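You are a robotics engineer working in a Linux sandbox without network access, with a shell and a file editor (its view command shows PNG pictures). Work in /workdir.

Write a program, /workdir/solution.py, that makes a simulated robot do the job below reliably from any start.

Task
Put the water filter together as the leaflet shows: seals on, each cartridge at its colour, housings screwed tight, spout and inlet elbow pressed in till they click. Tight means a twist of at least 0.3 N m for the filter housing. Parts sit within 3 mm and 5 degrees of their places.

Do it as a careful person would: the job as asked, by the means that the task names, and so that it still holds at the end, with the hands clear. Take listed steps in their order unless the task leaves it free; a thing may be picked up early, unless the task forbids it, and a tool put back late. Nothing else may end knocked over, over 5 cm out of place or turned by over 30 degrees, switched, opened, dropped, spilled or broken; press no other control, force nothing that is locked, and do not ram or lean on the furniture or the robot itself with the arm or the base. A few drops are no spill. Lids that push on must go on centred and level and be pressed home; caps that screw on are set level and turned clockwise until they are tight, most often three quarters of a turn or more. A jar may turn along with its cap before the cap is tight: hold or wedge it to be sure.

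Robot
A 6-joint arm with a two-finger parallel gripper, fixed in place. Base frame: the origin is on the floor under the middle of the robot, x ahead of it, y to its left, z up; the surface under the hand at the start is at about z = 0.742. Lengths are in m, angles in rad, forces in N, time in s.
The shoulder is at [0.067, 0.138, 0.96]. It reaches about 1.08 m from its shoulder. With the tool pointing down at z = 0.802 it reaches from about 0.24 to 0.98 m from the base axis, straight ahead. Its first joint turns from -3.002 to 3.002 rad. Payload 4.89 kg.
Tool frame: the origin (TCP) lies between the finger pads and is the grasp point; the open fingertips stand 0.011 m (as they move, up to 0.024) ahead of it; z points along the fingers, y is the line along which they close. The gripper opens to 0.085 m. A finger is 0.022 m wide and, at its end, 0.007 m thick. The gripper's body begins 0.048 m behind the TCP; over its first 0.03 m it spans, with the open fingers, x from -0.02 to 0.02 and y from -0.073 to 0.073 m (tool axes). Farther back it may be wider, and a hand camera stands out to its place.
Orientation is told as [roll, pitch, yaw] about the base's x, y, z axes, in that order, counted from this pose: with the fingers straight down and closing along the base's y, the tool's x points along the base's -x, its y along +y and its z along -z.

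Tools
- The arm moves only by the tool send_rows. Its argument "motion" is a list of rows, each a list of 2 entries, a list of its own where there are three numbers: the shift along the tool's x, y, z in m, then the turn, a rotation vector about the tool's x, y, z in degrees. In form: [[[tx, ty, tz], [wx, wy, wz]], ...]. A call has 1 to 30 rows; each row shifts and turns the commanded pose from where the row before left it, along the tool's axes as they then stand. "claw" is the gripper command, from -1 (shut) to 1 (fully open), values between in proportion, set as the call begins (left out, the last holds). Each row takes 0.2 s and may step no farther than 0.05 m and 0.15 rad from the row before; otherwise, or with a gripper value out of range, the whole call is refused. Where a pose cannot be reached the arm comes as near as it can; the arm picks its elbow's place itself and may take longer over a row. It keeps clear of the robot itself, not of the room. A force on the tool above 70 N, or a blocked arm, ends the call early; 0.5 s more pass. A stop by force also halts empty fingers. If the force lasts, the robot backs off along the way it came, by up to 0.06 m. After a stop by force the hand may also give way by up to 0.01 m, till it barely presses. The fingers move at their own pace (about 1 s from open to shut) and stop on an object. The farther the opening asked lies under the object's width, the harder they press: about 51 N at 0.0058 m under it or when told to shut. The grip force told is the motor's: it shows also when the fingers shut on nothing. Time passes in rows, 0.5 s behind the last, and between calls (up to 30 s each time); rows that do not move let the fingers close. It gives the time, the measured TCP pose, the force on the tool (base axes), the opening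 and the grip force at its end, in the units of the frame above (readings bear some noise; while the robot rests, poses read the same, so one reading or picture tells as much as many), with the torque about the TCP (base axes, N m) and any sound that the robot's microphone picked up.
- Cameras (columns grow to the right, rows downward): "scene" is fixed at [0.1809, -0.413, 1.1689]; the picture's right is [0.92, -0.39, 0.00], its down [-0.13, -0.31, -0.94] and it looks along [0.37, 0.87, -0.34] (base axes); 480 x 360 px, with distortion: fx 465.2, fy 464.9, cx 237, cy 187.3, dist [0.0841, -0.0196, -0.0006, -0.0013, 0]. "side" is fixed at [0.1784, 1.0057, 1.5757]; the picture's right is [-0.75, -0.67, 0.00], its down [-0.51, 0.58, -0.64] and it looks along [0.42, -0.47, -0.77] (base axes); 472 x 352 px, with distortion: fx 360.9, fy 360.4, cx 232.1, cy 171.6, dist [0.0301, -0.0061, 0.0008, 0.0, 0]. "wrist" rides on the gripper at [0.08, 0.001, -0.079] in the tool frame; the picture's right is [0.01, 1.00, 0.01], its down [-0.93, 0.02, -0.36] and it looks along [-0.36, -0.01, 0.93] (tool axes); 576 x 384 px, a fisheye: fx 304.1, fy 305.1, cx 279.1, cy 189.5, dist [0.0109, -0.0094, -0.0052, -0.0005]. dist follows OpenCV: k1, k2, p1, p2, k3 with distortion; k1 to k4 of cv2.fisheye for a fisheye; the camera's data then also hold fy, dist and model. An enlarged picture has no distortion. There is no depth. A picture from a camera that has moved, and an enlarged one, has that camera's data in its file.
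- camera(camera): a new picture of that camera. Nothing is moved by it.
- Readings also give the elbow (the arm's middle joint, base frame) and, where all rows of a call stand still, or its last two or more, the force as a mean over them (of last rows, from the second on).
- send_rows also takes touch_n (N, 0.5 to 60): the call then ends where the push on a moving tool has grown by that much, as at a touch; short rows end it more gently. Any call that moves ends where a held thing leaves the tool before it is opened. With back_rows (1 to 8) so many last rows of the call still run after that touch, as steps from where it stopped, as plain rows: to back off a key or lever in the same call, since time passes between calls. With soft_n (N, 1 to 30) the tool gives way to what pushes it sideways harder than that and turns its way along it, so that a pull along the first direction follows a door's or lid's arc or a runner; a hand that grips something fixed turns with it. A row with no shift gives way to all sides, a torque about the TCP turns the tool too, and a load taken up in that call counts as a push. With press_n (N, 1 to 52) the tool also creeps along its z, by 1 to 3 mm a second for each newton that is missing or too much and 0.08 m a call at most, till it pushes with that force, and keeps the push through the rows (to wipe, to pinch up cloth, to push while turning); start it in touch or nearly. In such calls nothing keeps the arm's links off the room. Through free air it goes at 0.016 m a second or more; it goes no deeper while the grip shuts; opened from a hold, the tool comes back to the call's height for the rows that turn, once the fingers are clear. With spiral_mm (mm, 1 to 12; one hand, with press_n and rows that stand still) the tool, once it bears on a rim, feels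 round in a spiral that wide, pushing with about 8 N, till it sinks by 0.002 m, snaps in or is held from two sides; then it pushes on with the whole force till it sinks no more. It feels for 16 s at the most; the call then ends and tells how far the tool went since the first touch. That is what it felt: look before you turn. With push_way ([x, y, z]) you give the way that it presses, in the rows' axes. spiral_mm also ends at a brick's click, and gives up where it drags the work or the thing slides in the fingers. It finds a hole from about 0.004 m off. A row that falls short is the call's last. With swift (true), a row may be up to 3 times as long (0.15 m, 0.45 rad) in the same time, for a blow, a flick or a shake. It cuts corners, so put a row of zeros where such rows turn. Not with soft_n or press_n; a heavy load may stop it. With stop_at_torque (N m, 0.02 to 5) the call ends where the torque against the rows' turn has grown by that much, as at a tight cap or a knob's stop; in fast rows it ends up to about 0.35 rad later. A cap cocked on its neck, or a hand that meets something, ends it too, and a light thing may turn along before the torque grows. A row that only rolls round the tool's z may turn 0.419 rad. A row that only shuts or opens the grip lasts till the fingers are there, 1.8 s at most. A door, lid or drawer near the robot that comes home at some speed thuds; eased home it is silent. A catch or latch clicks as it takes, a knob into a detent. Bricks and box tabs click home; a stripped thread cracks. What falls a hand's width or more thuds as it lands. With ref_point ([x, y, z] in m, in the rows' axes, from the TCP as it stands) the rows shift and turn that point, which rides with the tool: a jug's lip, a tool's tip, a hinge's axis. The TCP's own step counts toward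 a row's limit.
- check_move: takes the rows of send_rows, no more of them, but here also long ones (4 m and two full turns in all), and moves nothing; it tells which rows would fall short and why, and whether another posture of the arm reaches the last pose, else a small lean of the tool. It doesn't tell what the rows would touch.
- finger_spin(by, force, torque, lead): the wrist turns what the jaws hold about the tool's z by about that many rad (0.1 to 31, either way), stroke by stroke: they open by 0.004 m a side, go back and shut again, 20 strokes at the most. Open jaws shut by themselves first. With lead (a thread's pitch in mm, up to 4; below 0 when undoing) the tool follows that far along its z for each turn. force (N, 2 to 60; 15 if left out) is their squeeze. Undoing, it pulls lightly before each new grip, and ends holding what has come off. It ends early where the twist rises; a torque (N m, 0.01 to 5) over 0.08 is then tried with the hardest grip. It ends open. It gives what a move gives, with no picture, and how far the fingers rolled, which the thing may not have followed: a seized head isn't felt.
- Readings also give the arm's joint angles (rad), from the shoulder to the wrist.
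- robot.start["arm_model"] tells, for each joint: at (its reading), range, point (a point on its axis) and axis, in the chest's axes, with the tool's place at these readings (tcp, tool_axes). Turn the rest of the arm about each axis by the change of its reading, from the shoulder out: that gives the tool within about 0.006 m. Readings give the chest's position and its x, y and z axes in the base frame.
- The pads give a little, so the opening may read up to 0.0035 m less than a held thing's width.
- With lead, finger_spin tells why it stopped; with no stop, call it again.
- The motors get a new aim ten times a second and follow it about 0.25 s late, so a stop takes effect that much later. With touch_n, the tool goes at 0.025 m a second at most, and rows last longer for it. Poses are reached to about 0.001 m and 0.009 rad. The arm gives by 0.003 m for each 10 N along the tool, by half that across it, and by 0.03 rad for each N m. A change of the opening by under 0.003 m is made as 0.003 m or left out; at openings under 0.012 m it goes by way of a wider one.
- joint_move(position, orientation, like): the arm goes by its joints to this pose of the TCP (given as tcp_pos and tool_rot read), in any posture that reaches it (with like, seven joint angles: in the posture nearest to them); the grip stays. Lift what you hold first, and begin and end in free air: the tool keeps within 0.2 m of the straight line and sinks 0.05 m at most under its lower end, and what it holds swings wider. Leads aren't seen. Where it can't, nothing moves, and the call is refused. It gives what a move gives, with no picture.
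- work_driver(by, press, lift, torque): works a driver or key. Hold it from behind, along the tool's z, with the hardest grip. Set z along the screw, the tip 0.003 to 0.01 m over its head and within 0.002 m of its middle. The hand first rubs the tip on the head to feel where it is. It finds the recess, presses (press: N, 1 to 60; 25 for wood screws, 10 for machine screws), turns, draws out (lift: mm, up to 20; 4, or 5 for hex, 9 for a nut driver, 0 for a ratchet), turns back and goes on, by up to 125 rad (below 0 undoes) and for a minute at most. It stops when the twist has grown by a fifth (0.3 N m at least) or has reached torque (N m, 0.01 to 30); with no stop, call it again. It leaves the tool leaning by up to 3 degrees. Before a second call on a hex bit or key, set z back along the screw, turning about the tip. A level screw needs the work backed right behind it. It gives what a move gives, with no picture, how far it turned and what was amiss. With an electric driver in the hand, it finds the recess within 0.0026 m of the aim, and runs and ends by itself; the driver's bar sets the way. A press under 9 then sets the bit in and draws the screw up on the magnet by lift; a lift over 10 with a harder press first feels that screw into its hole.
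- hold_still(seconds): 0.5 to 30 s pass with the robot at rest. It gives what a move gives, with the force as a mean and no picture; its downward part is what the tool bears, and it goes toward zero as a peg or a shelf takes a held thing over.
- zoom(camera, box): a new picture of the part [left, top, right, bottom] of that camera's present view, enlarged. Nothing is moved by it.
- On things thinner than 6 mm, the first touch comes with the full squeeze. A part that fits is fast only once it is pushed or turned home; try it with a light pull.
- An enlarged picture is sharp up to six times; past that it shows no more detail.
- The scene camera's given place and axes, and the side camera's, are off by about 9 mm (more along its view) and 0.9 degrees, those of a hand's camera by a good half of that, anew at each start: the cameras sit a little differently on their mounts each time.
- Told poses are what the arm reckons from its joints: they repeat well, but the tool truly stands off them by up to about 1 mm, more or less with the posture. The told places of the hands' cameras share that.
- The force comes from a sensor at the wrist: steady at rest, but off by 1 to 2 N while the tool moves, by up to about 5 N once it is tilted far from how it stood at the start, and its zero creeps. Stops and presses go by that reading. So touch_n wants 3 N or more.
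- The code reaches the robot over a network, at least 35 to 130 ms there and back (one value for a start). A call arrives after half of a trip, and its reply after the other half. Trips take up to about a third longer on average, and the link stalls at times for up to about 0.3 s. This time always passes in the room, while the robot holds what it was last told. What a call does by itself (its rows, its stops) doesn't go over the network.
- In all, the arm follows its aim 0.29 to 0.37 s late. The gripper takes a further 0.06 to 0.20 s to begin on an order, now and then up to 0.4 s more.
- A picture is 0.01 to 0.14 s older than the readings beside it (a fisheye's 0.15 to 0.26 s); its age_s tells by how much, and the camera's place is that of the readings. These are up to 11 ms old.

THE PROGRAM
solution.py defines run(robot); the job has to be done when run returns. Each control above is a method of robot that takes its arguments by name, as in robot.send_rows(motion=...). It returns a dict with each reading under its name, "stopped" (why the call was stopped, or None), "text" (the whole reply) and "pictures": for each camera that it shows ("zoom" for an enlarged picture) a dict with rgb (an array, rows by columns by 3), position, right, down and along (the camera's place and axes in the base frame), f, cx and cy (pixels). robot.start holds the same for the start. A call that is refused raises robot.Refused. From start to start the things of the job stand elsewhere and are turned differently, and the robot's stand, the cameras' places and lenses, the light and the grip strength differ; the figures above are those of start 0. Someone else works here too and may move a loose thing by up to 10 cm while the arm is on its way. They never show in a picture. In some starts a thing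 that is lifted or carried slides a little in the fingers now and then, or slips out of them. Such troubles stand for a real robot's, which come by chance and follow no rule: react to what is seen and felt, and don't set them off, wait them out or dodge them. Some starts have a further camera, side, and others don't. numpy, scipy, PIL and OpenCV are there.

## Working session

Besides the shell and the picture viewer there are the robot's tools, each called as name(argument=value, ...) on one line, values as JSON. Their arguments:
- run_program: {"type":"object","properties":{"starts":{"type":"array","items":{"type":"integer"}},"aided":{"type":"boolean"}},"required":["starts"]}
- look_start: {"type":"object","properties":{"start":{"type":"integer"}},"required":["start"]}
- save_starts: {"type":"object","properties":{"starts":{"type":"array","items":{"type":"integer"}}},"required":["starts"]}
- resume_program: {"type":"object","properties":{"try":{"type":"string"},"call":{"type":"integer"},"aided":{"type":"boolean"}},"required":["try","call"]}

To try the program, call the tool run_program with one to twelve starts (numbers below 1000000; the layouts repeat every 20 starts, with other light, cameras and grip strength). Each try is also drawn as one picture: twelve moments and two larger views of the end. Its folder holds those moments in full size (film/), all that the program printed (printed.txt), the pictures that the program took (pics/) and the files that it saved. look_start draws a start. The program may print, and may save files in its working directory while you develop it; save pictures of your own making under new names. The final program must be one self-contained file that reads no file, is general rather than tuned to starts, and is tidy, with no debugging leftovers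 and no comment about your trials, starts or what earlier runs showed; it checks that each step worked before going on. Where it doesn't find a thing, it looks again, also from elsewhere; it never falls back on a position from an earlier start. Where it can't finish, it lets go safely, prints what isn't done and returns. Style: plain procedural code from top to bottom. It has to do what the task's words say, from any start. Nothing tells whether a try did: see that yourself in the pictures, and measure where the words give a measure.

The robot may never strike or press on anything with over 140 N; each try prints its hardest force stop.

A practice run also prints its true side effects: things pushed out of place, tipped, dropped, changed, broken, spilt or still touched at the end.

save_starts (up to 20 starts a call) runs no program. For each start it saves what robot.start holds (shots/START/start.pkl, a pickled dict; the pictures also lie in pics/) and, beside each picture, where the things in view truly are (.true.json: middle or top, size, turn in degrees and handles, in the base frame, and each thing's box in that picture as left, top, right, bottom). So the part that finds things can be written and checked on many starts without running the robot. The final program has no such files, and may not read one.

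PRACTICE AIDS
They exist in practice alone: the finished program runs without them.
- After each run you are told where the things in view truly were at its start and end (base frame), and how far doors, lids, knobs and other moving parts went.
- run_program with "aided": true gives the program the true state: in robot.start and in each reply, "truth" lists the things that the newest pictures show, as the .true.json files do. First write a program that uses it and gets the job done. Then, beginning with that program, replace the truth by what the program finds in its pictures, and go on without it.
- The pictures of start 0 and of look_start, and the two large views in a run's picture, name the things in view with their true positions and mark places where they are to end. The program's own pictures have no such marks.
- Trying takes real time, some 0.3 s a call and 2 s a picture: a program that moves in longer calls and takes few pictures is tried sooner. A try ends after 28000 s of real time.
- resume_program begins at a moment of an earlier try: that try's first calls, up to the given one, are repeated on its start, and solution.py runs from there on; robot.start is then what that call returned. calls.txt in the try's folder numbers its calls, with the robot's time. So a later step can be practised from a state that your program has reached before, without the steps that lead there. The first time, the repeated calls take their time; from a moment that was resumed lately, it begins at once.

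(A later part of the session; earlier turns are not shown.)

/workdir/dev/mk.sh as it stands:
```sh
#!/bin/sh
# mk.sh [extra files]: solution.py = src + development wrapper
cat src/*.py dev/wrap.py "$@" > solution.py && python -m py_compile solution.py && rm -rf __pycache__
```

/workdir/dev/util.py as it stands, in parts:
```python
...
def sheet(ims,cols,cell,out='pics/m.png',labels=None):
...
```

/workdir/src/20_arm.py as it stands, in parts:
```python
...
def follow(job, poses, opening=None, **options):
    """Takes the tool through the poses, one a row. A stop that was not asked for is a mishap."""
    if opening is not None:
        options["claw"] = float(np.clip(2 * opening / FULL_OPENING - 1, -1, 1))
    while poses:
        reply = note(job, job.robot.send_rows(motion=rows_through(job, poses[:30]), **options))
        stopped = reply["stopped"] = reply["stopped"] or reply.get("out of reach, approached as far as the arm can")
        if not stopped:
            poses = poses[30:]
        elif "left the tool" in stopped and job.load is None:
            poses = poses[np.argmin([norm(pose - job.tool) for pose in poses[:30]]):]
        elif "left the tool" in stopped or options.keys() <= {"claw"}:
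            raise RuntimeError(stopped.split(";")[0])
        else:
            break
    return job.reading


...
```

resume_program(try="043_start5012", call=513, aided=true)

```text
start 5012: the program ran to its end; ended at 1017 s after 192 calls; force stops 0; side effects: none; picture: runs/048_start5012/film.png
truly, at the start (base frame, m): filter base middle [0.492, 0.266, 0.771], turned -110.0 degrees; housing seal middle [0.715, 0.378, 0.762], turned -74.0 degrees; white filter cartridge middle [0.464, 0.544, 0.788], turned -67.0 degrees; housing seal middle [0.737, 0.304, 0.762], turned -74.0 degrees; blue filter cartridge middle [0.549, 0.504, 0.788], turned 13.0 degrees; housing seal middle [0.759, 0.23, 0.762], turned -74.0 degrees; black filter cartridge middle [0.48, 0.626, 0.788], turned -25.0 degrees; filter housing middle [0.509, 0.041, 0.769], turned -47.0 degrees; filter housing middle [0.645, -0.164, 0.769], turned 1.0 degrees; filter housing middle [0.568, -0.063, 0.769], turned -125.0 degrees; filter spout middle [0.747, 0.09, 0.752], turned -46.0 degrees; inlet elbow middle [0.775, 0.465, 0.752], turned 156.0 degrees
truly, at the end (base frame, m): filter base middle [0.492, 0.266, 0.771], turned -110.0 degrees; housing seal middle [0.466, 0.193, 0.779], turned -132.0 degrees; white filter cartridge middle [0.464, 0.544, 0.788], turned -67.0 degrees; housing seal middle [0.493, 0.266, 0.779], turned -78.0 degrees; blue filter cartridge middle [0.549, 0.504, 0.788], turned 13.0 degrees; housing seal middle [0.519, 0.339, 0.779], turned -88.0 degrees; black filter cartridge middle [0.48, 0.626, 0.788], turned -25.0 degrees; filter housing middle [0.509, 0.041, 0.769], turned -47.0 degrees; filter housing middle [0.645, -0.164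, 0.769], turned 1.0 degrees; filter housing middle [0.568, -0.063, 0.769], turned -125.0 degrees; filter spout middle [0.747, 0.09, 0.752], turned -46.0 degrees; inlet elbow middle [0.775, 0.465, 0.752], turned 156.0 degrees; seal holder middle [0.737, 0.304, 0.752], turned -74.0 degrees; elbow holder middle [0.722, 0.505, 0.759], turned -109.0 degrees
Mishap with the seal: stopped in row 1: the held thing left the tool
dev stop: seal is on
t 1017 real 375 cpu 59 mishaps at [114]
```

resume_program(try="043_start5012", call=332, aided=true)

```text
start 5012: the program ran to its end; ended at 732 s after 186 calls; force stops 0; side effects: none; picture: runs/049_start5012/film.png
truly, at the start (base frame, m): filter base middle [0.492, 0.266, 0.771], turned -110.0 degrees; housing seal middle [0.715, 0.378, 0.762], turned -74.0 degrees; white filter cartridge middle [0.464, 0.544, 0.788], turned -67.0 degrees; housing seal middle [0.737, 0.304, 0.762], turned -74.0 degrees; blue filter cartridge middle [0.549, 0.504, 0.788], turned 13.0 degrees; housing seal middle [0.759, 0.23, 0.762], turned -74.0 degrees; black filter cartridge middle [0.48, 0.626, 0.788], turned -25.0 degrees; filter housing middle [0.509, 0.041, 0.769], turned -47.0 degrees; filter housing middle [0.645, -0.164, 0.769], turned 1.0 degrees; filter housing middle [0.568, -0.063, 0.769], turned -125.0 degrees; filter spout middle [0.747, 0.09, 0.752], turned -46.0 degrees; inlet elbow middle [0.775, 0.465, 0.752], turned 156.0 degrees
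truly, at the end (base frame, m): filter base middle [0.492, 0.266, 0.771], turned -110.0 degrees; housing seal middle [0.465, 0.192, 0.779], turned -109.0 degrees; white filter cartridge middle [0.464, 0.544, 0.788], turned -67.0 degrees; housing seal middle [0.493, 0.266, 0.779], turned -78.0 degrees; blue filter cartridge middle [0.549, 0.504, 0.788], turned 13.0 degrees; housing seal middle [0.519, 0.339, 0.779], turned -88.0 degrees; black filter cartridge middle [0.48, 0.626, 0.788], turned -25.0 degrees; filter housing middle [0.509, 0.041, 0.769], turned -47.0 degrees; filter housing middle [0.645, -0.164, 0.769], turned 1.0 degrees; filter housing middle [0.568, -0.063, 0.769], turned -125.0 degrees; filter spout middle [0.747, 0.09, 0.752], turned -46.0 degrees; inlet elbow middle [0.775, 0.465, 0.752], turned 156.0 degrees; seal holder middle [0.737, 0.304, 0.752], turned -74.0 degrees
dev stop: seal is on
t 732 real 330 cpu 49 mishaps at []
```

```bash
cd /workdir; for r in 048 049; do cut -c1-170 runs/${r}_start5012/log.txt | tail -n +5; n=$(grep -m1 "take seal" runs/${r}_start5012/log.txt | awk '{print substr($2,2)}'); awk -v n=$n '$1>=n+6 && $1<=n+18 && $2=="send_rows"' runs/${r}_start5012/all.txt | sed "s/send_rows//; s/'motion'://" | cut -c1-125; echo; done; python - <<'E'
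import sys,pickle,glob,re; sys.path.insert(0,'dev')
from util import *
ims=[];L=[]
for r in('048','049'):
    R=pickle.load(open(f'runs/{r}_start5012/views.pkl','rb'))
    for v in [v for v in R if 102<v[0]][:6]: ims.append(cv2.imdecode(v[1]['rgb'],1)); L.append(f'{r} c{v[0]}')
sheet(ims,6,220,labels=L)
E
```

```text
 863 c100 measure seal True 0.93 (459.9 202.2 787.9) t25 moved 0.2 err[0.5 0.8 0.4]
 863 c101 aside seal
 863 c101 take seal w 47 cost 0.0 tilt 30 awk 1.5
 908 c114    ! [] stopped in row 1: the held thing left the tool
 910 c114 MISHAP stopped in row 1: the held thing left the tool ['bring', 'put_aside', 'take', 'slide', 'follow'] (458.1 205.7 810.0) t150 0.0456 [1.6, -1.0, 1.0]
 939 c130   base 0.99 moved 0.1 0.0deg err[ 0.4  0.1 -0.3]
 939 c130 near
 947 c138 measure seal True 0.96 (683.8 168.0 744.0) t0 moved 6.8 err[-0.2  0.  -0.4]
 947 c139 take seal w 6 cost 0.0 tilt 0 awk 0.2
 972 c153   taken dz 0.3 open 4.0
 978 c159   base moved False 0.96 396 [-0.6  0.5 -0.1]
 980 c161   ring [3.9 4.9] err[-5.  -5.2 -0.2]
 983 c163   seated (-0.1 0.2 16.5) t0 [-0.3, -0.7, 0.4]
1017 c190   seal (flat)
109  { 9, 'touch_n': 6} [455.  210.4 814.9] [2.1, -0.9, 1.3] [0.24, 0.29, -0.09] 0.0616 
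110  { 11, 'touch_n': 3.5} [458.2 206.2 805.2] [1.8, -0.7, 1.3] [0.19, 0.27, -0.08] 0.0616 
112  { 3, 'claw': 0.08} [457.5 206.1 805.3] [-1.0, -2.6, 2.7] [0.23, 0.34, -0.1] 0.0464 
114  { 1} [458.1 205.7 810. ] [1.6, -1.0, 1.0] [0.22, 0.24, -0.06] 0.0456 stopped in row 1: the held thing left the tool; the
116  { 8, 'touch_n': 30} [457.9 205.5 845.3] [2.3, -0.5, 0.8] [0.15, 0.33, -0.13] 0.0456 
118  { 18} [682.3 172.2 802.2] [2.0, -0.9, 1.6] [0.25, 0.28, -0.1] 0.0456 
119  { 18, 'touch_n': 3.5} [682.  172.6 768.2] [1.1, -0.9, 1.7] [0.21, 0.17, -0.04] 0.0456 stopped in row 18: the force on th

 595 c100 measure seal True 1.00 (461.4 206.0 787.8) t25 moved 0.2 err[0.2 0.7 0.3]
 595 c101 aside seal
 595 c101 take seal w 47 cost 0.0 tilt 30 awk 1.3
 642 c116   taken dz 1.0 open 46.1
 663 c131 measure seal True 0.99 (684.5 166.3 744.4) t0 moved 3.3 err[0.5 0.3 0.1]
 663 c131 take seal w 6 cost 0.0 tilt 0 awk 0.2
 683 c145   taken dz 1.1 open 5.6
 689 c151   base moved False 0.92 129 [ 0.2  0.2 -0. ]
 691 c153   ring [ 1.  -4.9] err[ 5.1 -2.8  0.1]
 696 c157   seated (0.4 -0.5 18.5) t0 [-0.1, 0.0, 0.6]
 732 c184   seal (flat)
107  { 9, 'touch_n': 6} [459.1 215.  814.7] [1.7, -0.8, 1.7] [0.25, 0.23, -0.07] 0.0611 
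108  { 1} [458.1 215.7 814.3] [1.3, -0.9, 1.5] [0.25, 0.19, -0.07] 0.0611 
109  { 1} [459.1 215.  813.5] [1.5, -0.9, 1.3] [0.23, 0.2, -0.06] 0.0611 
110  { 1} [458.9 215.  814.3] [1.4, -0.5, 1.7] [0.2, 0.2, -0.07] 0.0611 
111  { 11, 'touch_n': 3.5} [459.6 210.8 806.2] [1.6, -0.6, 1.6] [0.21, 0.23, -0.08] 0.0611 
113  { 3, 'claw': 0.08} [459.5 210.8 806.2] [1.8, -0.7, 1.8] [0.24, 0.25, -0.09] 0.0461 
115  { 1} [460.3 210.3 810.9] [1.9, -0.5, 1.4] [0.19, 0.25, -0.1] 0.0461 
116  { 7, 'touch_n': 15} [459.6 210.  845.9] [1.7, -0.7, 1.2] [0.2, 0.22, -0.09] 0.0461 
```

View /workdir/pics/m.png

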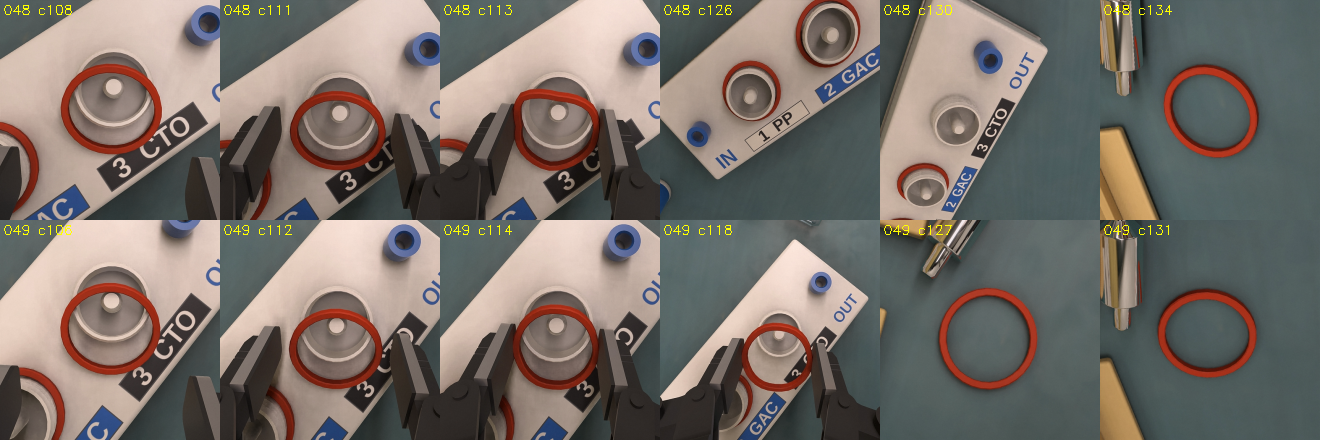

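```bash
cd /workdir && dev/mk.sh && python dev/smoke.py | tail -2; python dev/smoke.py names; cat src/*.py > solution.py && python -m py_compile solution.py && rm -rf __pycache__; diff /tmp/solution_043.py solution.py; grep -c "truth\|pickle\|open(" solution.py; cp -r src /tmp/src_050
```

```text
The water filter is assembled.
764 calls
1409a1410,1413
> def is_slanting_seal(thing):
>     return thing.kind == "seal" and abs(thing.pose[2, 2]) < np.cos(10 * DEG)
> 
> 
1427a1432,1433
>     if is_slanting_seal(thing):             # what it leans on may keep the fingers from its wall: take it from outside
>         holds += [(2 * UP, way, 51, 7, tilts, 3 * abs(way @ thing.pose[2, :3]), 14) for way in ways]
1506a1513,1514
>     if is_slanting_seal(thing):             # it has to be laid flat first
>         return np.inf, None, None
1565c1573
<         set_fingers(job, soft * 0.77 * width)
---
>         set_fingers(job, soft * (width - 1.5 * job.mm))
1992c2000
<     for _ in range(5):
---
>     for _ in range(6):
0
```

run_program(starts=[6001,6003,6006,6009,6012,6013,6015,6016,6017,6019])

```text
start 6001: the program ran to its end; ended at 1661 s after 1032 calls; force stops 0; side effects: none; picture: runs/050_start6001/film.png
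truly, at the start (base frame, m): filter base middle [0.55, 0.134, 0.779], turned 115.0 degrees; housing seal middle [0.772, 0.199, 0.768], turned -80.0 degrees; white filter cartridge middle [0.386, 0.309, 0.799], turned -109.0 degrees; housing seal middle [0.785, 0.123, 0.768], turned -80.0 degrees; blue filter cartridge middle [0.672, 0.516, 0.799], turned -133.0 degrees; housing seal middle [0.798, 0.048, 0.768], turned -80.0 degrees; black filter cartridge middle [0.549, -0.085, 0.799], turned 100.0 degrees; filter housing middle [0.581, 0.401, 0.803], turned -78.0 degrees; filter housing middle [0.597, -0.222, 0.777], turned -55.0 degrees; filter housing middle [0.755, -0.179, 0.777], turned -10.0 degrees; filter spout middle [0.778, -0.073, 0.842], turned -83.0 degrees; inlet elbow middle [0.759, 0.305, 0.757], turned 31.0 degrees
truly, at the end (base frame, m): filter base middle [0.55, 0.134, 0.779], turned 115.0 degrees; housing seal middle [0.55, 0.135, 0.788], turned -28.0 degrees; white filter cartridge middle [0.588, 0.054, 0.836], turned -111.0 degrees; housing seal middle [0.588, 0.055, 0.788], turned -92.0 degrees; blue filter cartridge middle [0.55, 0.135, 0.836], turned -132.0 degrees; housing seal middle [0.514, 0.214, 0.788], turned -68.0 degrees; black filter cartridge middle [0.513, 0.215, 0.836], turned 95.0 degrees; filter housing middle [0.513, 0.215, 0.846], turned 61.0 degrees; filter housing middle [0.55, 0.134, 0.846], turned 177.0 degrees; filter housing middle [0.587, 0.054, 0.846], turned 101.0 degrees; filter spout middle [0.506, 0.286, 0.865], turned 114.0 degrees; inlet elbow middle [0.619, -0.016, 0.814], turned 114.0 degrees; elbow holder middle [0.84, 0.33, 0.765], turned -98.0 degrees; seal holder middle [0.785, 0.123, 0.757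], turned -80.0 degrees
Mishap with the seal: the seal has slipped out
The water filter is assembled.

start 6003: the program ran to its end; ended at 1593 s after 971 calls; force stops 0; side effects: none; picture: runs/050_start6003/film.png
truly, at the start (base frame, m): filter base middle [0.445, 0.132, 0.76], turned -17.0 degrees; housing seal middle [0.672, 0.323, 0.75], turned -77.0 degrees; white filter cartridge middle [0.488, 0.433, 0.779], turned 93.0 degrees; housing seal middle [0.69, 0.25, 0.75], turned -77.0 degrees; blue filter cartridge middle [0.506, 0.354, 0.779], turned -149.0 degrees; housing seal middle [0.707, 0.177, 0.75], turned -77.0 degrees; black filter cartridge middle [0.389, 0.526, 0.779], turned 73.0 degrees; filter housing middle [0.651, 0.456, 0.759], turned 90.0 degrees; filter housing middle [0.535, -0.033, 0.759], turned -51.0 degrees; filter housing middle [0.663, -0.021, 0.759], turned -163.0 degrees; filter spout middle [0.767, 0.088, 0.748], turned -78.0 degrees; inlet elbow middle [0.725, -0.218, 0.74], turned 131.0 degrees; seal holder middle [0.69, 0.25, 0.74], turned -77.0 degrees
truly, at the end (base frame, m): filter base middle [0.445, 0.133, 0.76], turned -25.0 degrees; housing seal middle [0.521, 0.099, 0.769], turned -69.0 degrees; white filter cartridge middle [0.37, 0.167, 0.814], turned 79.0 degrees; housing seal middle [0.37, 0.167, 0.769], turned -77.0 degrees; blue filter cartridge middle [0.445, 0.133, 0.814], turned -150.0 degrees; housing seal middle [0.446, 0.133, 0.769], turned -77.0 degrees; black filter cartridge middle [0.521, 0.098, 0.814], turned 62.0 degrees; filter housing middle [0.521, 0.098, 0.823], turned 139.0 degrees; filter housing middle [0.37, 0.168, 0.823], turned -176.0 degrees;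 filter housing middle [0.445, 0.133, 0.823], turned -25.0 degrees; filter spout middle [0.569, 0.051, 0.841], turned -25.0 degrees; inlet elbow middle [0.305, 0.197, 0.794], turned -23.0 degrees; elbow holder middle [0.673, -0.15, 0.748], turned -59.0 degrees; spout holder middle [0.749, 0.068, 0.748], turned -77.0 degrees; seal holder middle [0.69, 0.249, 0.74], turned -77.0 degrees
The water filter is assembled.

start 6006: the program ran to its end; ended at 1433 s after 891 calls; force stops 0; side effects: none; picture: runs/050_start6006/film.png
truly, at the start (base frame, m): filter base middle [0.458, 0.162, 0.759], turned 178.0 degrees; housing seal middle [0.707, 0.332, 0.751], turned -83.0 degrees; white filter cartridge middle [0.404, 0.502, 0.777], turned -117.0 degrees; housing seal middle [0.717, 0.256, 0.751], turned -83.0 degrees; blue filter cartridge middle [0.339, 0.46, 0.777], turned 98.0 degrees; housing seal middle [0.726, 0.18, 0.751], turned -83.0 degrees; black filter cartridge middle [0.543, 0.473, 0.777], turned -57.0 degrees; filter housing middle [0.478, -0.012, 0.757], turned -41.0 degrees; filter housing middle [0.686, -0.113, 0.757], turned 129.0 degrees; filter housing middle [0.609, 0.053, 0.757], turned -174.0 degrees; filter spout middle [0.758, 0.059, 0.747], turned 48.0 degrees; inlet elbow middle [0.676, 0.449, 0.753], turned -108.0 degrees; spout holder middle [0.774, 0.043, 0.747], turned -64.0 degrees
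truly, at the end (base frame, m): filter base middle [0.455, 0.164, 0.759], turned 177.0 degrees; housing seal middle [0.375, 0.169, 0.768], turned -90.0 degrees; white filter cartridge middle [0.535, 0.16, 0.811], turned -119.0 degrees; housing seal middle [0.455, 0.164, 0.768], turned -96.0 degrees; blue filter cartridge middle [0.455, 0.165, 0.811], turned 102.0 degrees; housing seal middle [0.536, 0.16, 0.768], turned -92.0 degrees; black filter cartridge middle [0.375, 0.169, 0.811], turned -63.0 degrees; filter housing middle [0.375, 0.169, 0.82], turned -72.0 degrees; filter housing middle [0.455, 0.164, 0.82], turned 5.0 degrees; filter housing middle [0.535, 0.16, 0.82], turned 47.0 degrees; filter spout middle [0.314, 0.194, 0.837], turned 178.0 degrees; inlet elbow middle [0.604, 0.157, 0.791], turned 178.0 degrees; elbow holder middle [0.688, 0.459, 0.747], turned -112.0 degrees
The water filter is assembled.

start 6009: the program ran to its end; ended at 1552 s after 960 calls; force stops 0; side effects: none; picture: runs/050_start6009/film.png
truly, at the start (base frame, m): filter base middle [0.551, -0.282, 0.772], turned -12.0 degrees; housing seal middle [0.753, -0.475, 0.759], turned -139.0 degrees; white filter cartridge middle [0.904, -0.18, 0.792], turned 97.0 degrees; housing seal middle [0.698, -0.522, 0.759], turned -139.0 degrees; blue filter cartridge middle [0.924, -0.379, 0.792], turned 80.0 degrees; housing seal middle [0.643, -0.569, 0.758], turned -139.0 degrees; black filter cartridge middle [0.793, -0.13, 0.792], turned 57.0 degrees; filter housing middle [0.34, -0.396, 0.77], turned 123.0 degrees; filter housing middle [0.223, -0.566, 0.77], turned 101.0 degrees; filter housing middle [0.386, -0.649, 0.77], turned -63.0 degrees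; filter spout middle [0.575, -0.601, 0.765], turned 107.0 degrees; inlet elbow middle [0.912, -0.45, 0.765], turned -2.0 degrees; spout holder middle [0.54, -0.605, 0.758], turned -150.0 degrees
truly, at the end (base frame, m): filter base middle [0.551, -0.282, 0.772], turned -13.0 degrees; housing seal middle [0.551, -0.282, 0.782], turned -148.0 degrees; white filter cartridge middle [0.463, -0.262, 0.83], turned 93.0 degrees; housing seal middle [0.463, -0.262, 0.782], turned -143.0 degrees; blue filter cartridge middle [0.551, -0.282, 0.83], turned 85.0 degrees; housing seal middle [0.639, -0.302, 0.782], turned -157.0 degrees; black filter cartridge middle [0.639, -0.302, 0.83], turned 59.0 degrees; filter housing middle [0.463, -0.262, 0.84], turned -24.0 degrees; filter housing middle [0.551, -0.282, 0.84], turned -55.0 degrees; filter housing middle [0.639, -0.301, 0.84], turned 159.0 degrees; filter spout middle [0.701, -0.34, 0.86], turned -12.0 degrees; inlet elbow middle [0.387, -0.245, 0.808], turned -11.0 degrees; seal holder middle [0.698, -0.522, 0.749], turned -139.0 degrees; spout holder middle [0.54, -0.605, 0.758], turned -150.0 degrees; leaflet middle [0.771, -0.721, 0.875], turned -149.0 degrees; elbow holder middle [0.881, -0.45, 0.758], turned -102.0 degrees
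The water filter is assembled.

start 6012: the program ran to its end; ended at 1534 s after 964 calls; force stops 0; side effects: none; picture: runs/050_start6012/film.png
truly, at the start (base frame, m): filter base middle [0.492, 0.266, 0.771], turned -110.0 degrees; housing seal middle [0.715, 0.378, 0.762], turned -74.0 degrees; white filter cartridge middle [0.464, 0.544, 0.788], turned -67.0 degrees; housing seal middle [0.737, 0.304, 0.762], turned -74.0 degrees; blue filter cartridge middle [0.549, 0.504, 0.788], turned 13.0 degrees; housing seal middle [0.759, 0.23, 0.762], turned -74.0 degrees; black filter cartridge middle [0.48, 0.626, 0.788], turned -25.0 degrees; filter housing middle [0.509, 0.041, 0.769], turned -47.0 degrees; filter housing middle [0.645, -0.164, 0.769], turned 1.0 degrees; filter housing middle [0.568, -0.063, 0.769], turned -125.0 degrees; filter spout middle [0.742, 0.086, 0.752], turned -44.0 degrees; inlet elbow middle [0.757, 0.481, 0.761], turned 119.0 degrees; spout holder middle [0.785, 0.123, 0.759], turned -72.0 degrees
truly, at the end (base frame, m): filter base middle [0.492, 0.266, 0.771], turned -110.0 degrees; housing seal middle [0.465, 0.192, 0.779], turned -68.0 degrees; white filter cartridge middle [0.52, 0.34, 0.822], turned -73.0 degrees; housing seal middle [0.493, 0.266, 0.779], turned -83.0 degrees; blue filter cartridge middle [0.493, 0.266, 0.821], turned 14.0 degrees; housing seal middle [0.52, 0.34, 0.779], turned -82.0 degrees; black filter cartridge middle [0.465, 0.193, 0.822], turned 179.0 degrees; filter housing middle [0.492, 0.266, 0.83], turned 127.0 degrees; filter housing middle [0.465, 0.193, 0.83], turned 128.0 degrees; filter housing middle [0.519, 0.34, 0.83], turned -48.0 degrees;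 filter spout middle [0.425, 0.144, 0.847], turned -110.0 degrees; inlet elbow middle [0.543, 0.404, 0.802], turned -110.0 degrees
Mishap with the black cartridge: stopped in row 8: the held thing left the tool
The water filter is assembled.

start 6013: the program ran to its end; ended at 1419 s after 921 calls; force stops 0; side effects: none; picture: runs/050_start6013/film.png
truly, at the start (base frame, m): filter base middle [0.518, 0.498, 0.775], turned 172.0 degrees; housing seal middle [0.795, 0.462, 0.763], turned -104.0 degrees; white filter cartridge middle [0.602, 0.606, 0.794], turned 54.0 degrees; housing seal middle [0.777, 0.389, 0.763], turned -104.0 degrees; blue filter cartridge middle [0.623, 0.681, 0.794], turned -21.0 degrees; housing seal middle [0.758, 0.316, 0.763], turned -104.0 degrees; black filter cartridge middle [0.464, 0.709, 0.794], turned 161.0 degrees; filter housing middle [0.448, 0.214, 0.773], turned 48.0 degrees; filter housing middle [0.49, 0.064, 0.773], turned 22.0 degrees; filter housing middle [0.619, 0.176, 0.773], turned 38.0 degrees; filter spout middle [0.804, 0.192, 0.754], turned 124.0 degrees; inlet elbow middle [0.714, 0.592, 0.754], turned -81.0 degrees
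truly, at the end (base frame, m): filter base middle [0.517, 0.499, 0.775], turned 172.0 degrees; housing seal middle [0.433, 0.51, 0.784], turned -83.0 degrees; white filter cartridge middle [0.602, 0.488, 0.83], turned 60.0 degrees; housing seal middle [0.518, 0.498, 0.784], turned -98.0 degrees; blue filter cartridge middle [0.518, 0.499, 0.83], turned -26.0 degrees; housing seal middle [0.603, 0.487, 0.784], turned -73.0 degrees; black filter cartridge middle [0.433, 0.511, 0.831], turned 175.0 degrees; filter housing middle [0.517, 0.499, 0.84], turned 37.0 degrees; filter housing middle [0.602, 0.487, 0.84], turned 29.0 degrees; filter housing middle [0.433, 0.51, 0.84], turned 31.0 degrees; filter spout middle [0.372, 0.542, 0.858], turned 171.0 degrees; inlet elbow middle [0.675, 0.477, 0.809], turned 170.0 degrees
Mishap with the black cartridge: stopped in row 8: the held thing left the tool
The water filter is assembled.

start 6015: the program ran to its end; ended at 1903 s after 1258 calls; force stops 0; side effects: none; picture: runs/050_start6015/film.png
truly, at the start (base frame, m): filter base middle [0.576, 0.11, 0.77], turned 162.0 degrees; housing seal middle [0.852, 0.097, 0.76], turned -101.0 degrees; white filter cartridge middle [0.618, 0.31, 0.789], turned 16.0 degrees; housing seal middle [0.837, 0.023, 0.76], turned -101.0 degrees; blue filter cartridge middle [0.839, 0.282, 0.789], turned -117.0 degrees; housing seal middle [0.822, -0.052, 0.76], turned -101.0 degrees; black filter cartridge middle [0.744, 0.28, 0.789], turned 125.0 degrees; filter housing middle [0.477, -0.193, 0.768], turned -95.0 degrees; filter housing middle [0.533, -0.346, 0.768], turned -15.0 degrees; filter housing middle [0.693, -0.247, 0.768], turned 113.0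 degrees; filter spout middle [0.785, -0.214, 0.758], turned 172.0 degrees; inlet elbow middle [0.971, 0.173, 0.763], turned -157.0 degrees; spout holder middle [0.841, -0.182, 0.757], turned -93.0 degrees
truly, at the end (base frame, m): filter base middle [0.574, 0.114, 0.77], turned 159.0 degrees; housing seal middle [0.574, 0.114, 0.779], turned -51.0 degrees; white filter cartridge middle [0.655, 0.083, 0.826], turned 20.0 degrees; housing seal middle [0.654, 0.083, 0.779], turned -93.0 degrees; blue filter cartridge middle [0.575, 0.115, 0.826], turned -126.0 degrees; housing seal middle [0.495, 0.145, 0.779], turned -114.0 degrees; black filter cartridge middle [0.495, 0.146, 0.826], turned 125.0 degrees; filter housing middle [0.654, 0.083, 0.835], turned -152.0 degrees; filter housing middle [0.495, 0.146, 0.835], turned -115.0 degrees; filter housing middle [0.574, 0.114, 0.835], turned -9.0 degrees; filter spout middle [0.442, 0.191, 0.854], turned 159.0 degrees; inlet elbow middle [0.723, 0.055, 0.805], turned 157.0 degrees
Mishap with the seal: stopped in row 6: the held thing left the tool
Mishap with the housing: the housing is not where it was
Mishap with the spout: row 5 (row 5: the arm would meet the robot's body
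The water filter is assembled.

start 6016: the program ran to its end; ended at 1376 s after 864 calls; force stops 0; side effects: none; picture: runs/050_start6016/film.png
truly, at the start (base frame, m): filter base middle [0.586, 0.013, 0.77], turned 116.0 degrees; housing seal middle [0.883, 0.035, 0.758], turned -103.0 degrees; white filter cartridge middle [0.801, 0.155, 0.79], turned -121.0 degrees; housing seal middle [0.866, -0.044, 0.758], turned -103.0 degrees; blue filter cartridge middle [0.893, 0.318, 0.79], turned -141.0 degrees; housing seal middle [0.849, -0.122, 0.758], turned -103.0 degrees; black filter cartridge middle [0.793, 0.286, 0.79], turned -146.0 degrees; filter housing middle [0.576, -0.239, 0.768], turned -95.0 degrees; filter housing middle [0.489, -0.297, 0.768], turned 123.0 degrees; filter housing middle [0.666, -0.354, 0.768], turned -159.0 degrees; filter spout middle [0.849, -0.232, 0.758], turned 160.0 degrees; inlet elbow middle [0.972, 0.132, 0.763], turned -162.0 degrees
truly, at the end (base frame, m): filter base middle [0.584, 0.014, 0.77], turned 116.0 degrees; housing seal middle [0.547, 0.093, 0.779], turned -90.0 degrees; white filter cartridge middle [0.623, -0.066, 0.827], turned -127.0 degrees; housing seal middle [0.622, -0.067, 0.779], turned -88.0 degrees; blue filter cartridge middle [0.584, 0.013, 0.827], turned -139.0 degrees; housing seal middle [0.585, 0.014, 0.779], turned -87.0 degrees; black filter cartridge middle [0.546, 0.093, 0.827], turned -143.0 degrees; filter housing middle [0.584, 0.014, 0.837], turned 149.0 degrees; filter housing middle [0.546, 0.093, 0.837], turned 18.0 degrees; filter housing middle [0.622, -0.066, 0.837], turned 12.0 degrees; filter spout middle [0.538, 0.165, 0.856],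 turned 117.0 degrees; inlet elbow middle [0.655, -0.135, 0.805], turned 116.0 degrees; elbow holder middle [0.931, 0.146, 0.756], turned -86.0 degrees
The water filter is assembled.

start 6017: the program ran to its end; ended at 1655 s after 984 calls; force stops 0; side effects: none; picture: runs/050_start6017/film.png
truly, at the start (base frame, m): filter base middle [0.47, 0.165, 0.77], turned -35.0 degrees; housing seal middle [0.745, 0.123, 0.761], turned -95.0 degrees; white filter cartridge middle [0.692, 0.346, 0.788], turned 104.0 degrees; housing seal middle [0.739, 0.05, 0.761], turned -95.0 degrees; blue filter cartridge middle [0.555, 0.419, 0.788], turned -22.0 degrees; housing seal middle [0.734, -0.024, 0.761], turned -95.0 degrees; black filter cartridge middle [0.638, 0.424, 0.788], turned 135.0 degrees; filter housing middle [0.376, -0.111, 0.768], turned 43.0 degrees; filter housing middle [0.514, -0.186, 0.792], turned -68.0 degrees; filter housing middle [0.672, -0.214, 0.768], turned -26.0 degrees; filter spout middle [0.758, -0.123, 0.757], turned -87.0 degrees; inlet elbow middle [0.788, 0.266, 0.763], turned 87.0 degrees; spout holder middle [0.728, -0.128, 0.757], turned -100.0 degrees; seal holder middle [0.739, 0.05, 0.75], turned -95.0 degrees
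truly, at the end (base frame, m): filter base middle [0.471, 0.166, 0.77], turned -35.0 degrees; housing seal middle [0.471, 0.164, 0.779], turned -96.0 degrees; white filter cartridge middle [0.405, 0.212, 0.823], turned 109.0 degrees; housing seal middle [0.404, 0.211, 0.779], turned -116.0 degrees; blue filter cartridge middle [0.472, 0.166, 0.823], turned -22.0 degrees; housing seal middle [0.539, 0.118, 0.779], turned -71.0 degrees; black filter cartridge middle [0.539, 0.119, 0.823], turned 128.0 degrees; filter housing middle [0.404, 0.212, 0.832], turned 160.0 degrees; filter housing middle [0.538, 0.119, 0.832], turned -3.0 degrees; filter housing middle [0.471, 0.166, 0.832], turned 122.0 degrees; filter spout middle [0.577, 0.065, 0.849], turned -33.0 degrees; inlet elbow middle [0.346, 0.252, 0.803], turned -35.0 degrees; spout holder middle [0.728, -0.128, 0.757], turned -101.0 degrees; seal holder middle [0.739, 0.05, 0.75], turned -95.0 degrees; elbow holder middle [0.78, 0.252, 0.757], turned -88.0 degrees; leaflet middle [0.967, 0.096, 0.867], turned -91.0 degrees
Mishap with the spout: stopped in row 4: the held thing left the tool
The water filter is assembled.

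start 6019: the program ran to its end; ended at 1611 s after 946 calls; force stops 0; side effects: none; picture: runs/050_start6019/film.png
truly, at the start (base frame, m): filter base middle [0.558, 0.055, 0.759], turned -167.0 degrees; housing seal middle [0.861, 0.041, 0.748], turned -112.0 degrees; white filter cartridge middle [0.824, 0.274, 0.777], turned -52.0 degrees; housing seal middle [0.835, -0.024, 0.748], turned -112.0 degrees; blue filter cartridge middle [0.806, 0.377, 0.777], turned 55.0 degrees; housing seal middle [0.809, -0.089, 0.748], turned -112.0 degrees; black filter cartridge middle [0.595, 0.199, 0.777], turned 49.0 degrees; filter housing middle [0.582, -0.128, 0.782], turned -153.0 degrees; filter housing middle [0.526, -0.257, 0.757], turned -144.0 degrees; filter housing middle [0.771, -0.327, 0.757], turned 140.0 degrees; filter spout middle [0.86, -0.232, 0.747], turned 3.0 degrees; inlet elbow middle [0.874, 0.157, 0.739], turned -8.0 degrees
truly, at the end (base frame, m): filter base middle [0.558, 0.055, 0.759], turned -167.0 degrees; housing seal middle [0.477, 0.036, 0.768], turned -136.0 degrees; white filter cartridge middle [0.639, 0.074, 0.813], turned -45.0 degrees; housing seal middle [0.558, 0.054, 0.768], turned -109.0 degrees; blue filter cartridge middle [0.558, 0.055, 0.813], turned 54.0 degrees; housing seal middle [0.639, 0.073, 0.768], turned -108.0 degrees; black filter cartridge middle [0.477, 0.036, 0.812], turned 50.0 degrees; filter housing middle [0.477, 0.037, 0.821], turned -126.0 degrees; filter housing middle [0.638, 0.074, 0.821], turned -35.0 degrees; filter housing middle [0.558, 0.055, 0.821], turned -150.0 degrees; filter spout middle [0.41, 0.044, 0.839], turned -165.0 degrees; inlet elbow middle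 [0.708, 0.09, 0.792], turned -167.0 degrees
The water filter is assembled.
```

```bash
cd /workdir && cmp solution.py runs/050_start6015/solution.py && echo "solution.py is the file that ran"; python - <<'E'
import numpy as np
np.set_printoptions(suppress=True)
D={6001:([.55,.134,.779,115],[[.55,.135,.788],[.588,.055,.788],[.514,.214,.788]],[[.588,.054,.836],[.55,.135,.836],[.513,.215,.836]],[[.513,.215,.846],[.55,.134,.846],[.587,.054,.846]],[.506,.286,.865,114],[.619,-.016,.814,114]),
6003:([.445,.133,.76,-25],[[.521,.099,.769],[.37,.167,.769],[.446,.133,.769]],[[.37,.167,.814],[.445,.133,.814],[.521,.098,.814]],[[.521,.098,.823],[.37,.168,.823],[.445,.133,.823]],[.569,.051,.841,-25],[.305,.197,.794,-23]),
6006:([.455,.164,.759,177],[[.375,.169,.768],[.455,.164,.768],[.536,.16,.768]],[[.535,.16,.811],[.455,.165,.811],[.375,.169,.811]],[[.375,.169,.82],[.455,.164,.82],[.535,.16,.82]],[.314,.194,.837,178],[.604,.157,.791,178]),
6009:([.551,-.282,.772,-13],[[.551,-.282,.782],[.463,-.262,.782],[.639,-.302,.782]],[[.463,-.262,.83],[.551,-.282,.83],[.639,-.302,.83]],[[.463,-.262,.84],[.551,-.282,.84],[.639,-.301,.84]],[.701,-.34,.86,-12],[.387,-.245,.808,-11]),
6012:([.492,.266,.771,-110],[[.465,.192,.779],[.493,.266,.779],[.52,.34,.779]],[[.52,.34,.822],[.493,.266,.821],[.465,.193,.822]],[[.492,.266,.83],[.465,.193,.83],[.519,.34,.83]],[.425,.144,.847,-110],[.543,.404,.802,-110]),
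6013:([.517,.499,.775,172],[[.433,.51,.784],[.518,.498,.784],[.603,.487,.784]],[[.602,.488,.83],[.518,.499,.83],[.433,.511,.831]],[[.517,.499,.84],[.602,.487,.84],[.433,.51,.84]],[.372,.542,.858,171],[.675,.477,.809,170]),
6015:([.574,.114,.77,159],[[.574,.114,.779],[.654,.083,.779],[.495,.145,.779]],[[.655,.083,.826],[.575,.115,.826],[.495,.146,.826]],[[.654,.083,.835],[.495,.146,.835],[.574,.114,.835]],[.442,.191,.854,159],[.723,.055,.805,157]),
6016:([.584,.014,.77,116],[[.547,.093,.779],[.622,-.067,.779],[.585,.014,.779]],[[.623,-.066,.827],[.584,.013,.827],[.546,.093,.827]],[[.584,.014,.837],[.546,.093,.837],[.622,-.066,.837]],[.538,.165,.856,117],[.655,-.135,.805,116]),
6017:([.471,.166,.77,-35],[[.471,.164,.779],[.404,.211,.779],[.539,.118,.779]],[[.405,.212,.823],[.472,.166,.823],[.539,.119,.823]],[[.404,.212,.832],[.538,.119,.832],[.471,.166,.832]],[.577,.065,.849,-33],[.346,.252,.803,-35]),
6019:([.558,.055,.759,-167],[[.477,.036,.768],[.558,.054,.768],[.639,.073,.768]],[[.639,.074,.813],[.558,.055,.813],[.477,.036,.812]],[[.477,.037,.821],[.638,.074,.821],[.558,.055,.821]],[.41,.044,.839,-165],[.708,.09,.792,-167])}
for s,(b,se,ca,ho,sp,el) in D.items():
    a=np.radians(b[3]); R=np.array([[np.cos(a),-np.sin(a),0],[np.sin(a),np.cos(a),0],[0,0,1]])
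    L=lambda p:(np.array(p)[...,:3]-b[:3])@R*1000
    h=L(ho); h=h[np.argsort(h[:,0])]; k=(h[2,0]-h[0,0])/170
    off=max(np.linalg.norm((lambda q:q[np.argsort(q[:,0])])(L(g))[:,:2]-np.c_[[-85*k,0,85*k],[0,0,0]],axis=1).max() for g in (se,ca,ho))
    print(s,'off %.1f mm'%off,'order',np.argsort(L(ca)[:,0]),'heights',[round(float(L(g)[:,2].max()/k),1) for g in (se,ca,ho)],'spout',np.round(L(sp)/k,1),sp[3]-b[3],'elbow',np.round(L(el)/k,1),el[3]-b[3])
E
```

```text
solution.py is the file that ran
6001 off 1.5 mm order [0 1 2] heights [8.6, 54.7, 64.3] spout [150.  -23.4  82.5] -1 elbow [-158.4    0.8   33.6] -1
6003 off 1.3 mm order [0 1 2] heights [9.2, 55.2, 64.3] spout [150.2 -22.4  82.7] 0 elbow [-157.2   -1.2   34.7] 2
6006 off 1.0 mm order [0 1 2] heights [9.5, 55.2, 64.7] spout [151.  -24.   82.7] 1 elbow [-158.2   -0.9   33.9] 1
6009 off 1.3 mm order [0 1 2] heights [9.4, 54.7, 64.1] spout [150.1 -21.5  83. ] 1 elbow [-158.5   -0.8   34. ] 2
6012 off 1.3 mm order [0 1 2] heights [8.7, 55.4, 64.0] spout [149.3 -23.   82.5] 0 elbow [-159.7    0.8   33.7] 0
6013 off 1.6 mm order [0 1 2] heights [9.0, 55.8, 64.8] spout [149.1 -22.3  82.7] -1 elbow [-159.    -0.2   33.9] -2
6015 off 1.6 mm order [0 1 2] heights [8.9, 55.7, 64.6] spout [149.9 -24.4  83.5] 0 elbow [-159.3    1.7   34.8] -2
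6016 off 1.9 mm order [0 1 2] heights [8.7, 55.0, 64.6] spout [150.4 -24.   83. ] 1 elbow [-159.2    1.4   33.8] 0
6017 off 2.0 mm order [0 1 2] heights [9.4, 55.2, 64.6] spout [150.9 -22.9  82.3] 2 elbow [-158.1   -1.3   34.4] 0
6019 off 1.0 mm order [0 1 2] heights [9.3, 55.6, 63.8] spout [150.9 -23.2  82.3] 2 elbow [-158.5   -0.4   34. ] 0
```

View /workdir/runs/050_start6015/film.png

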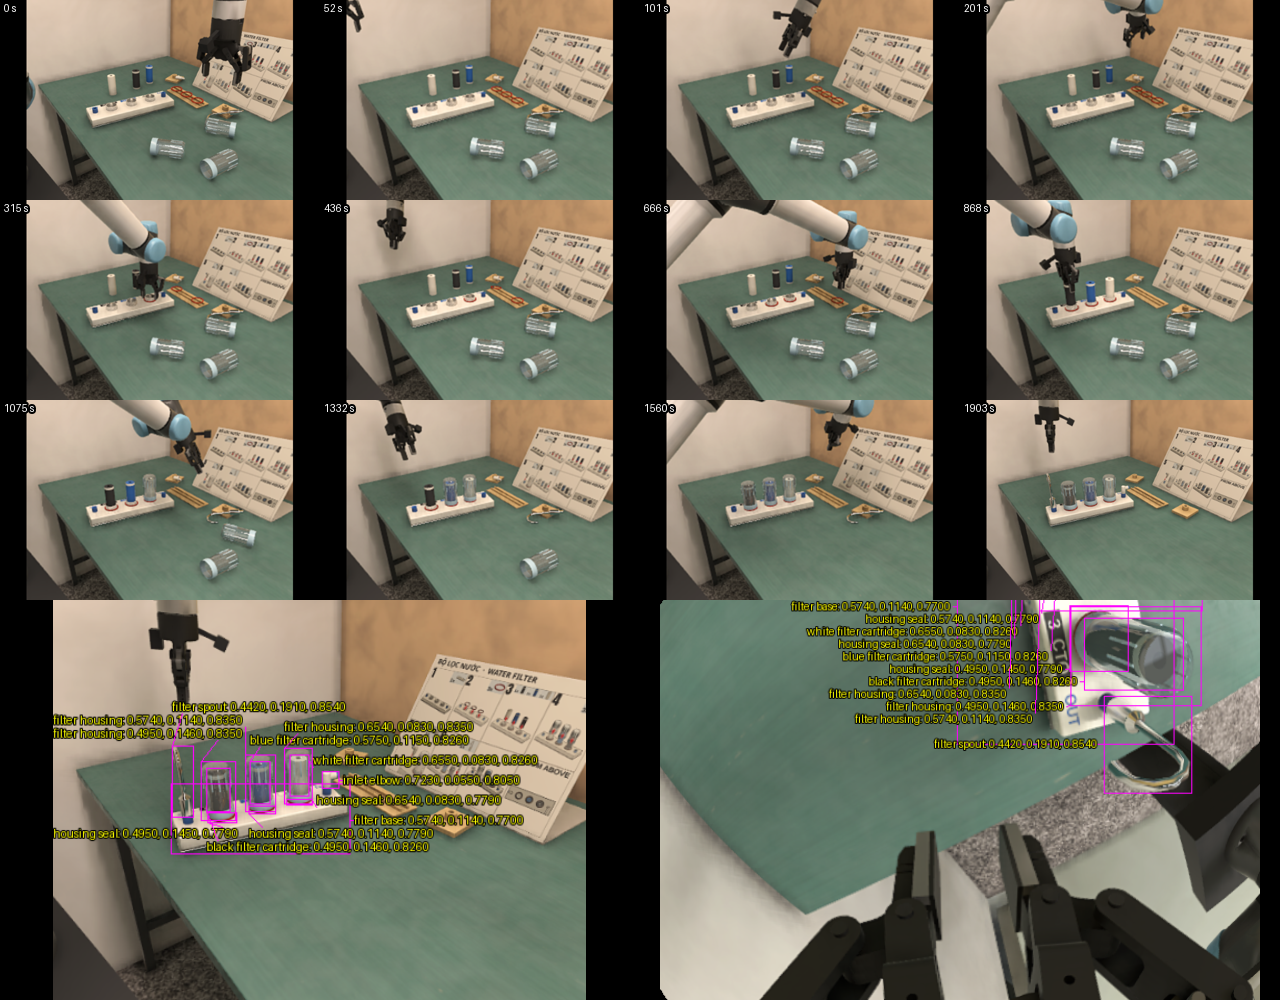

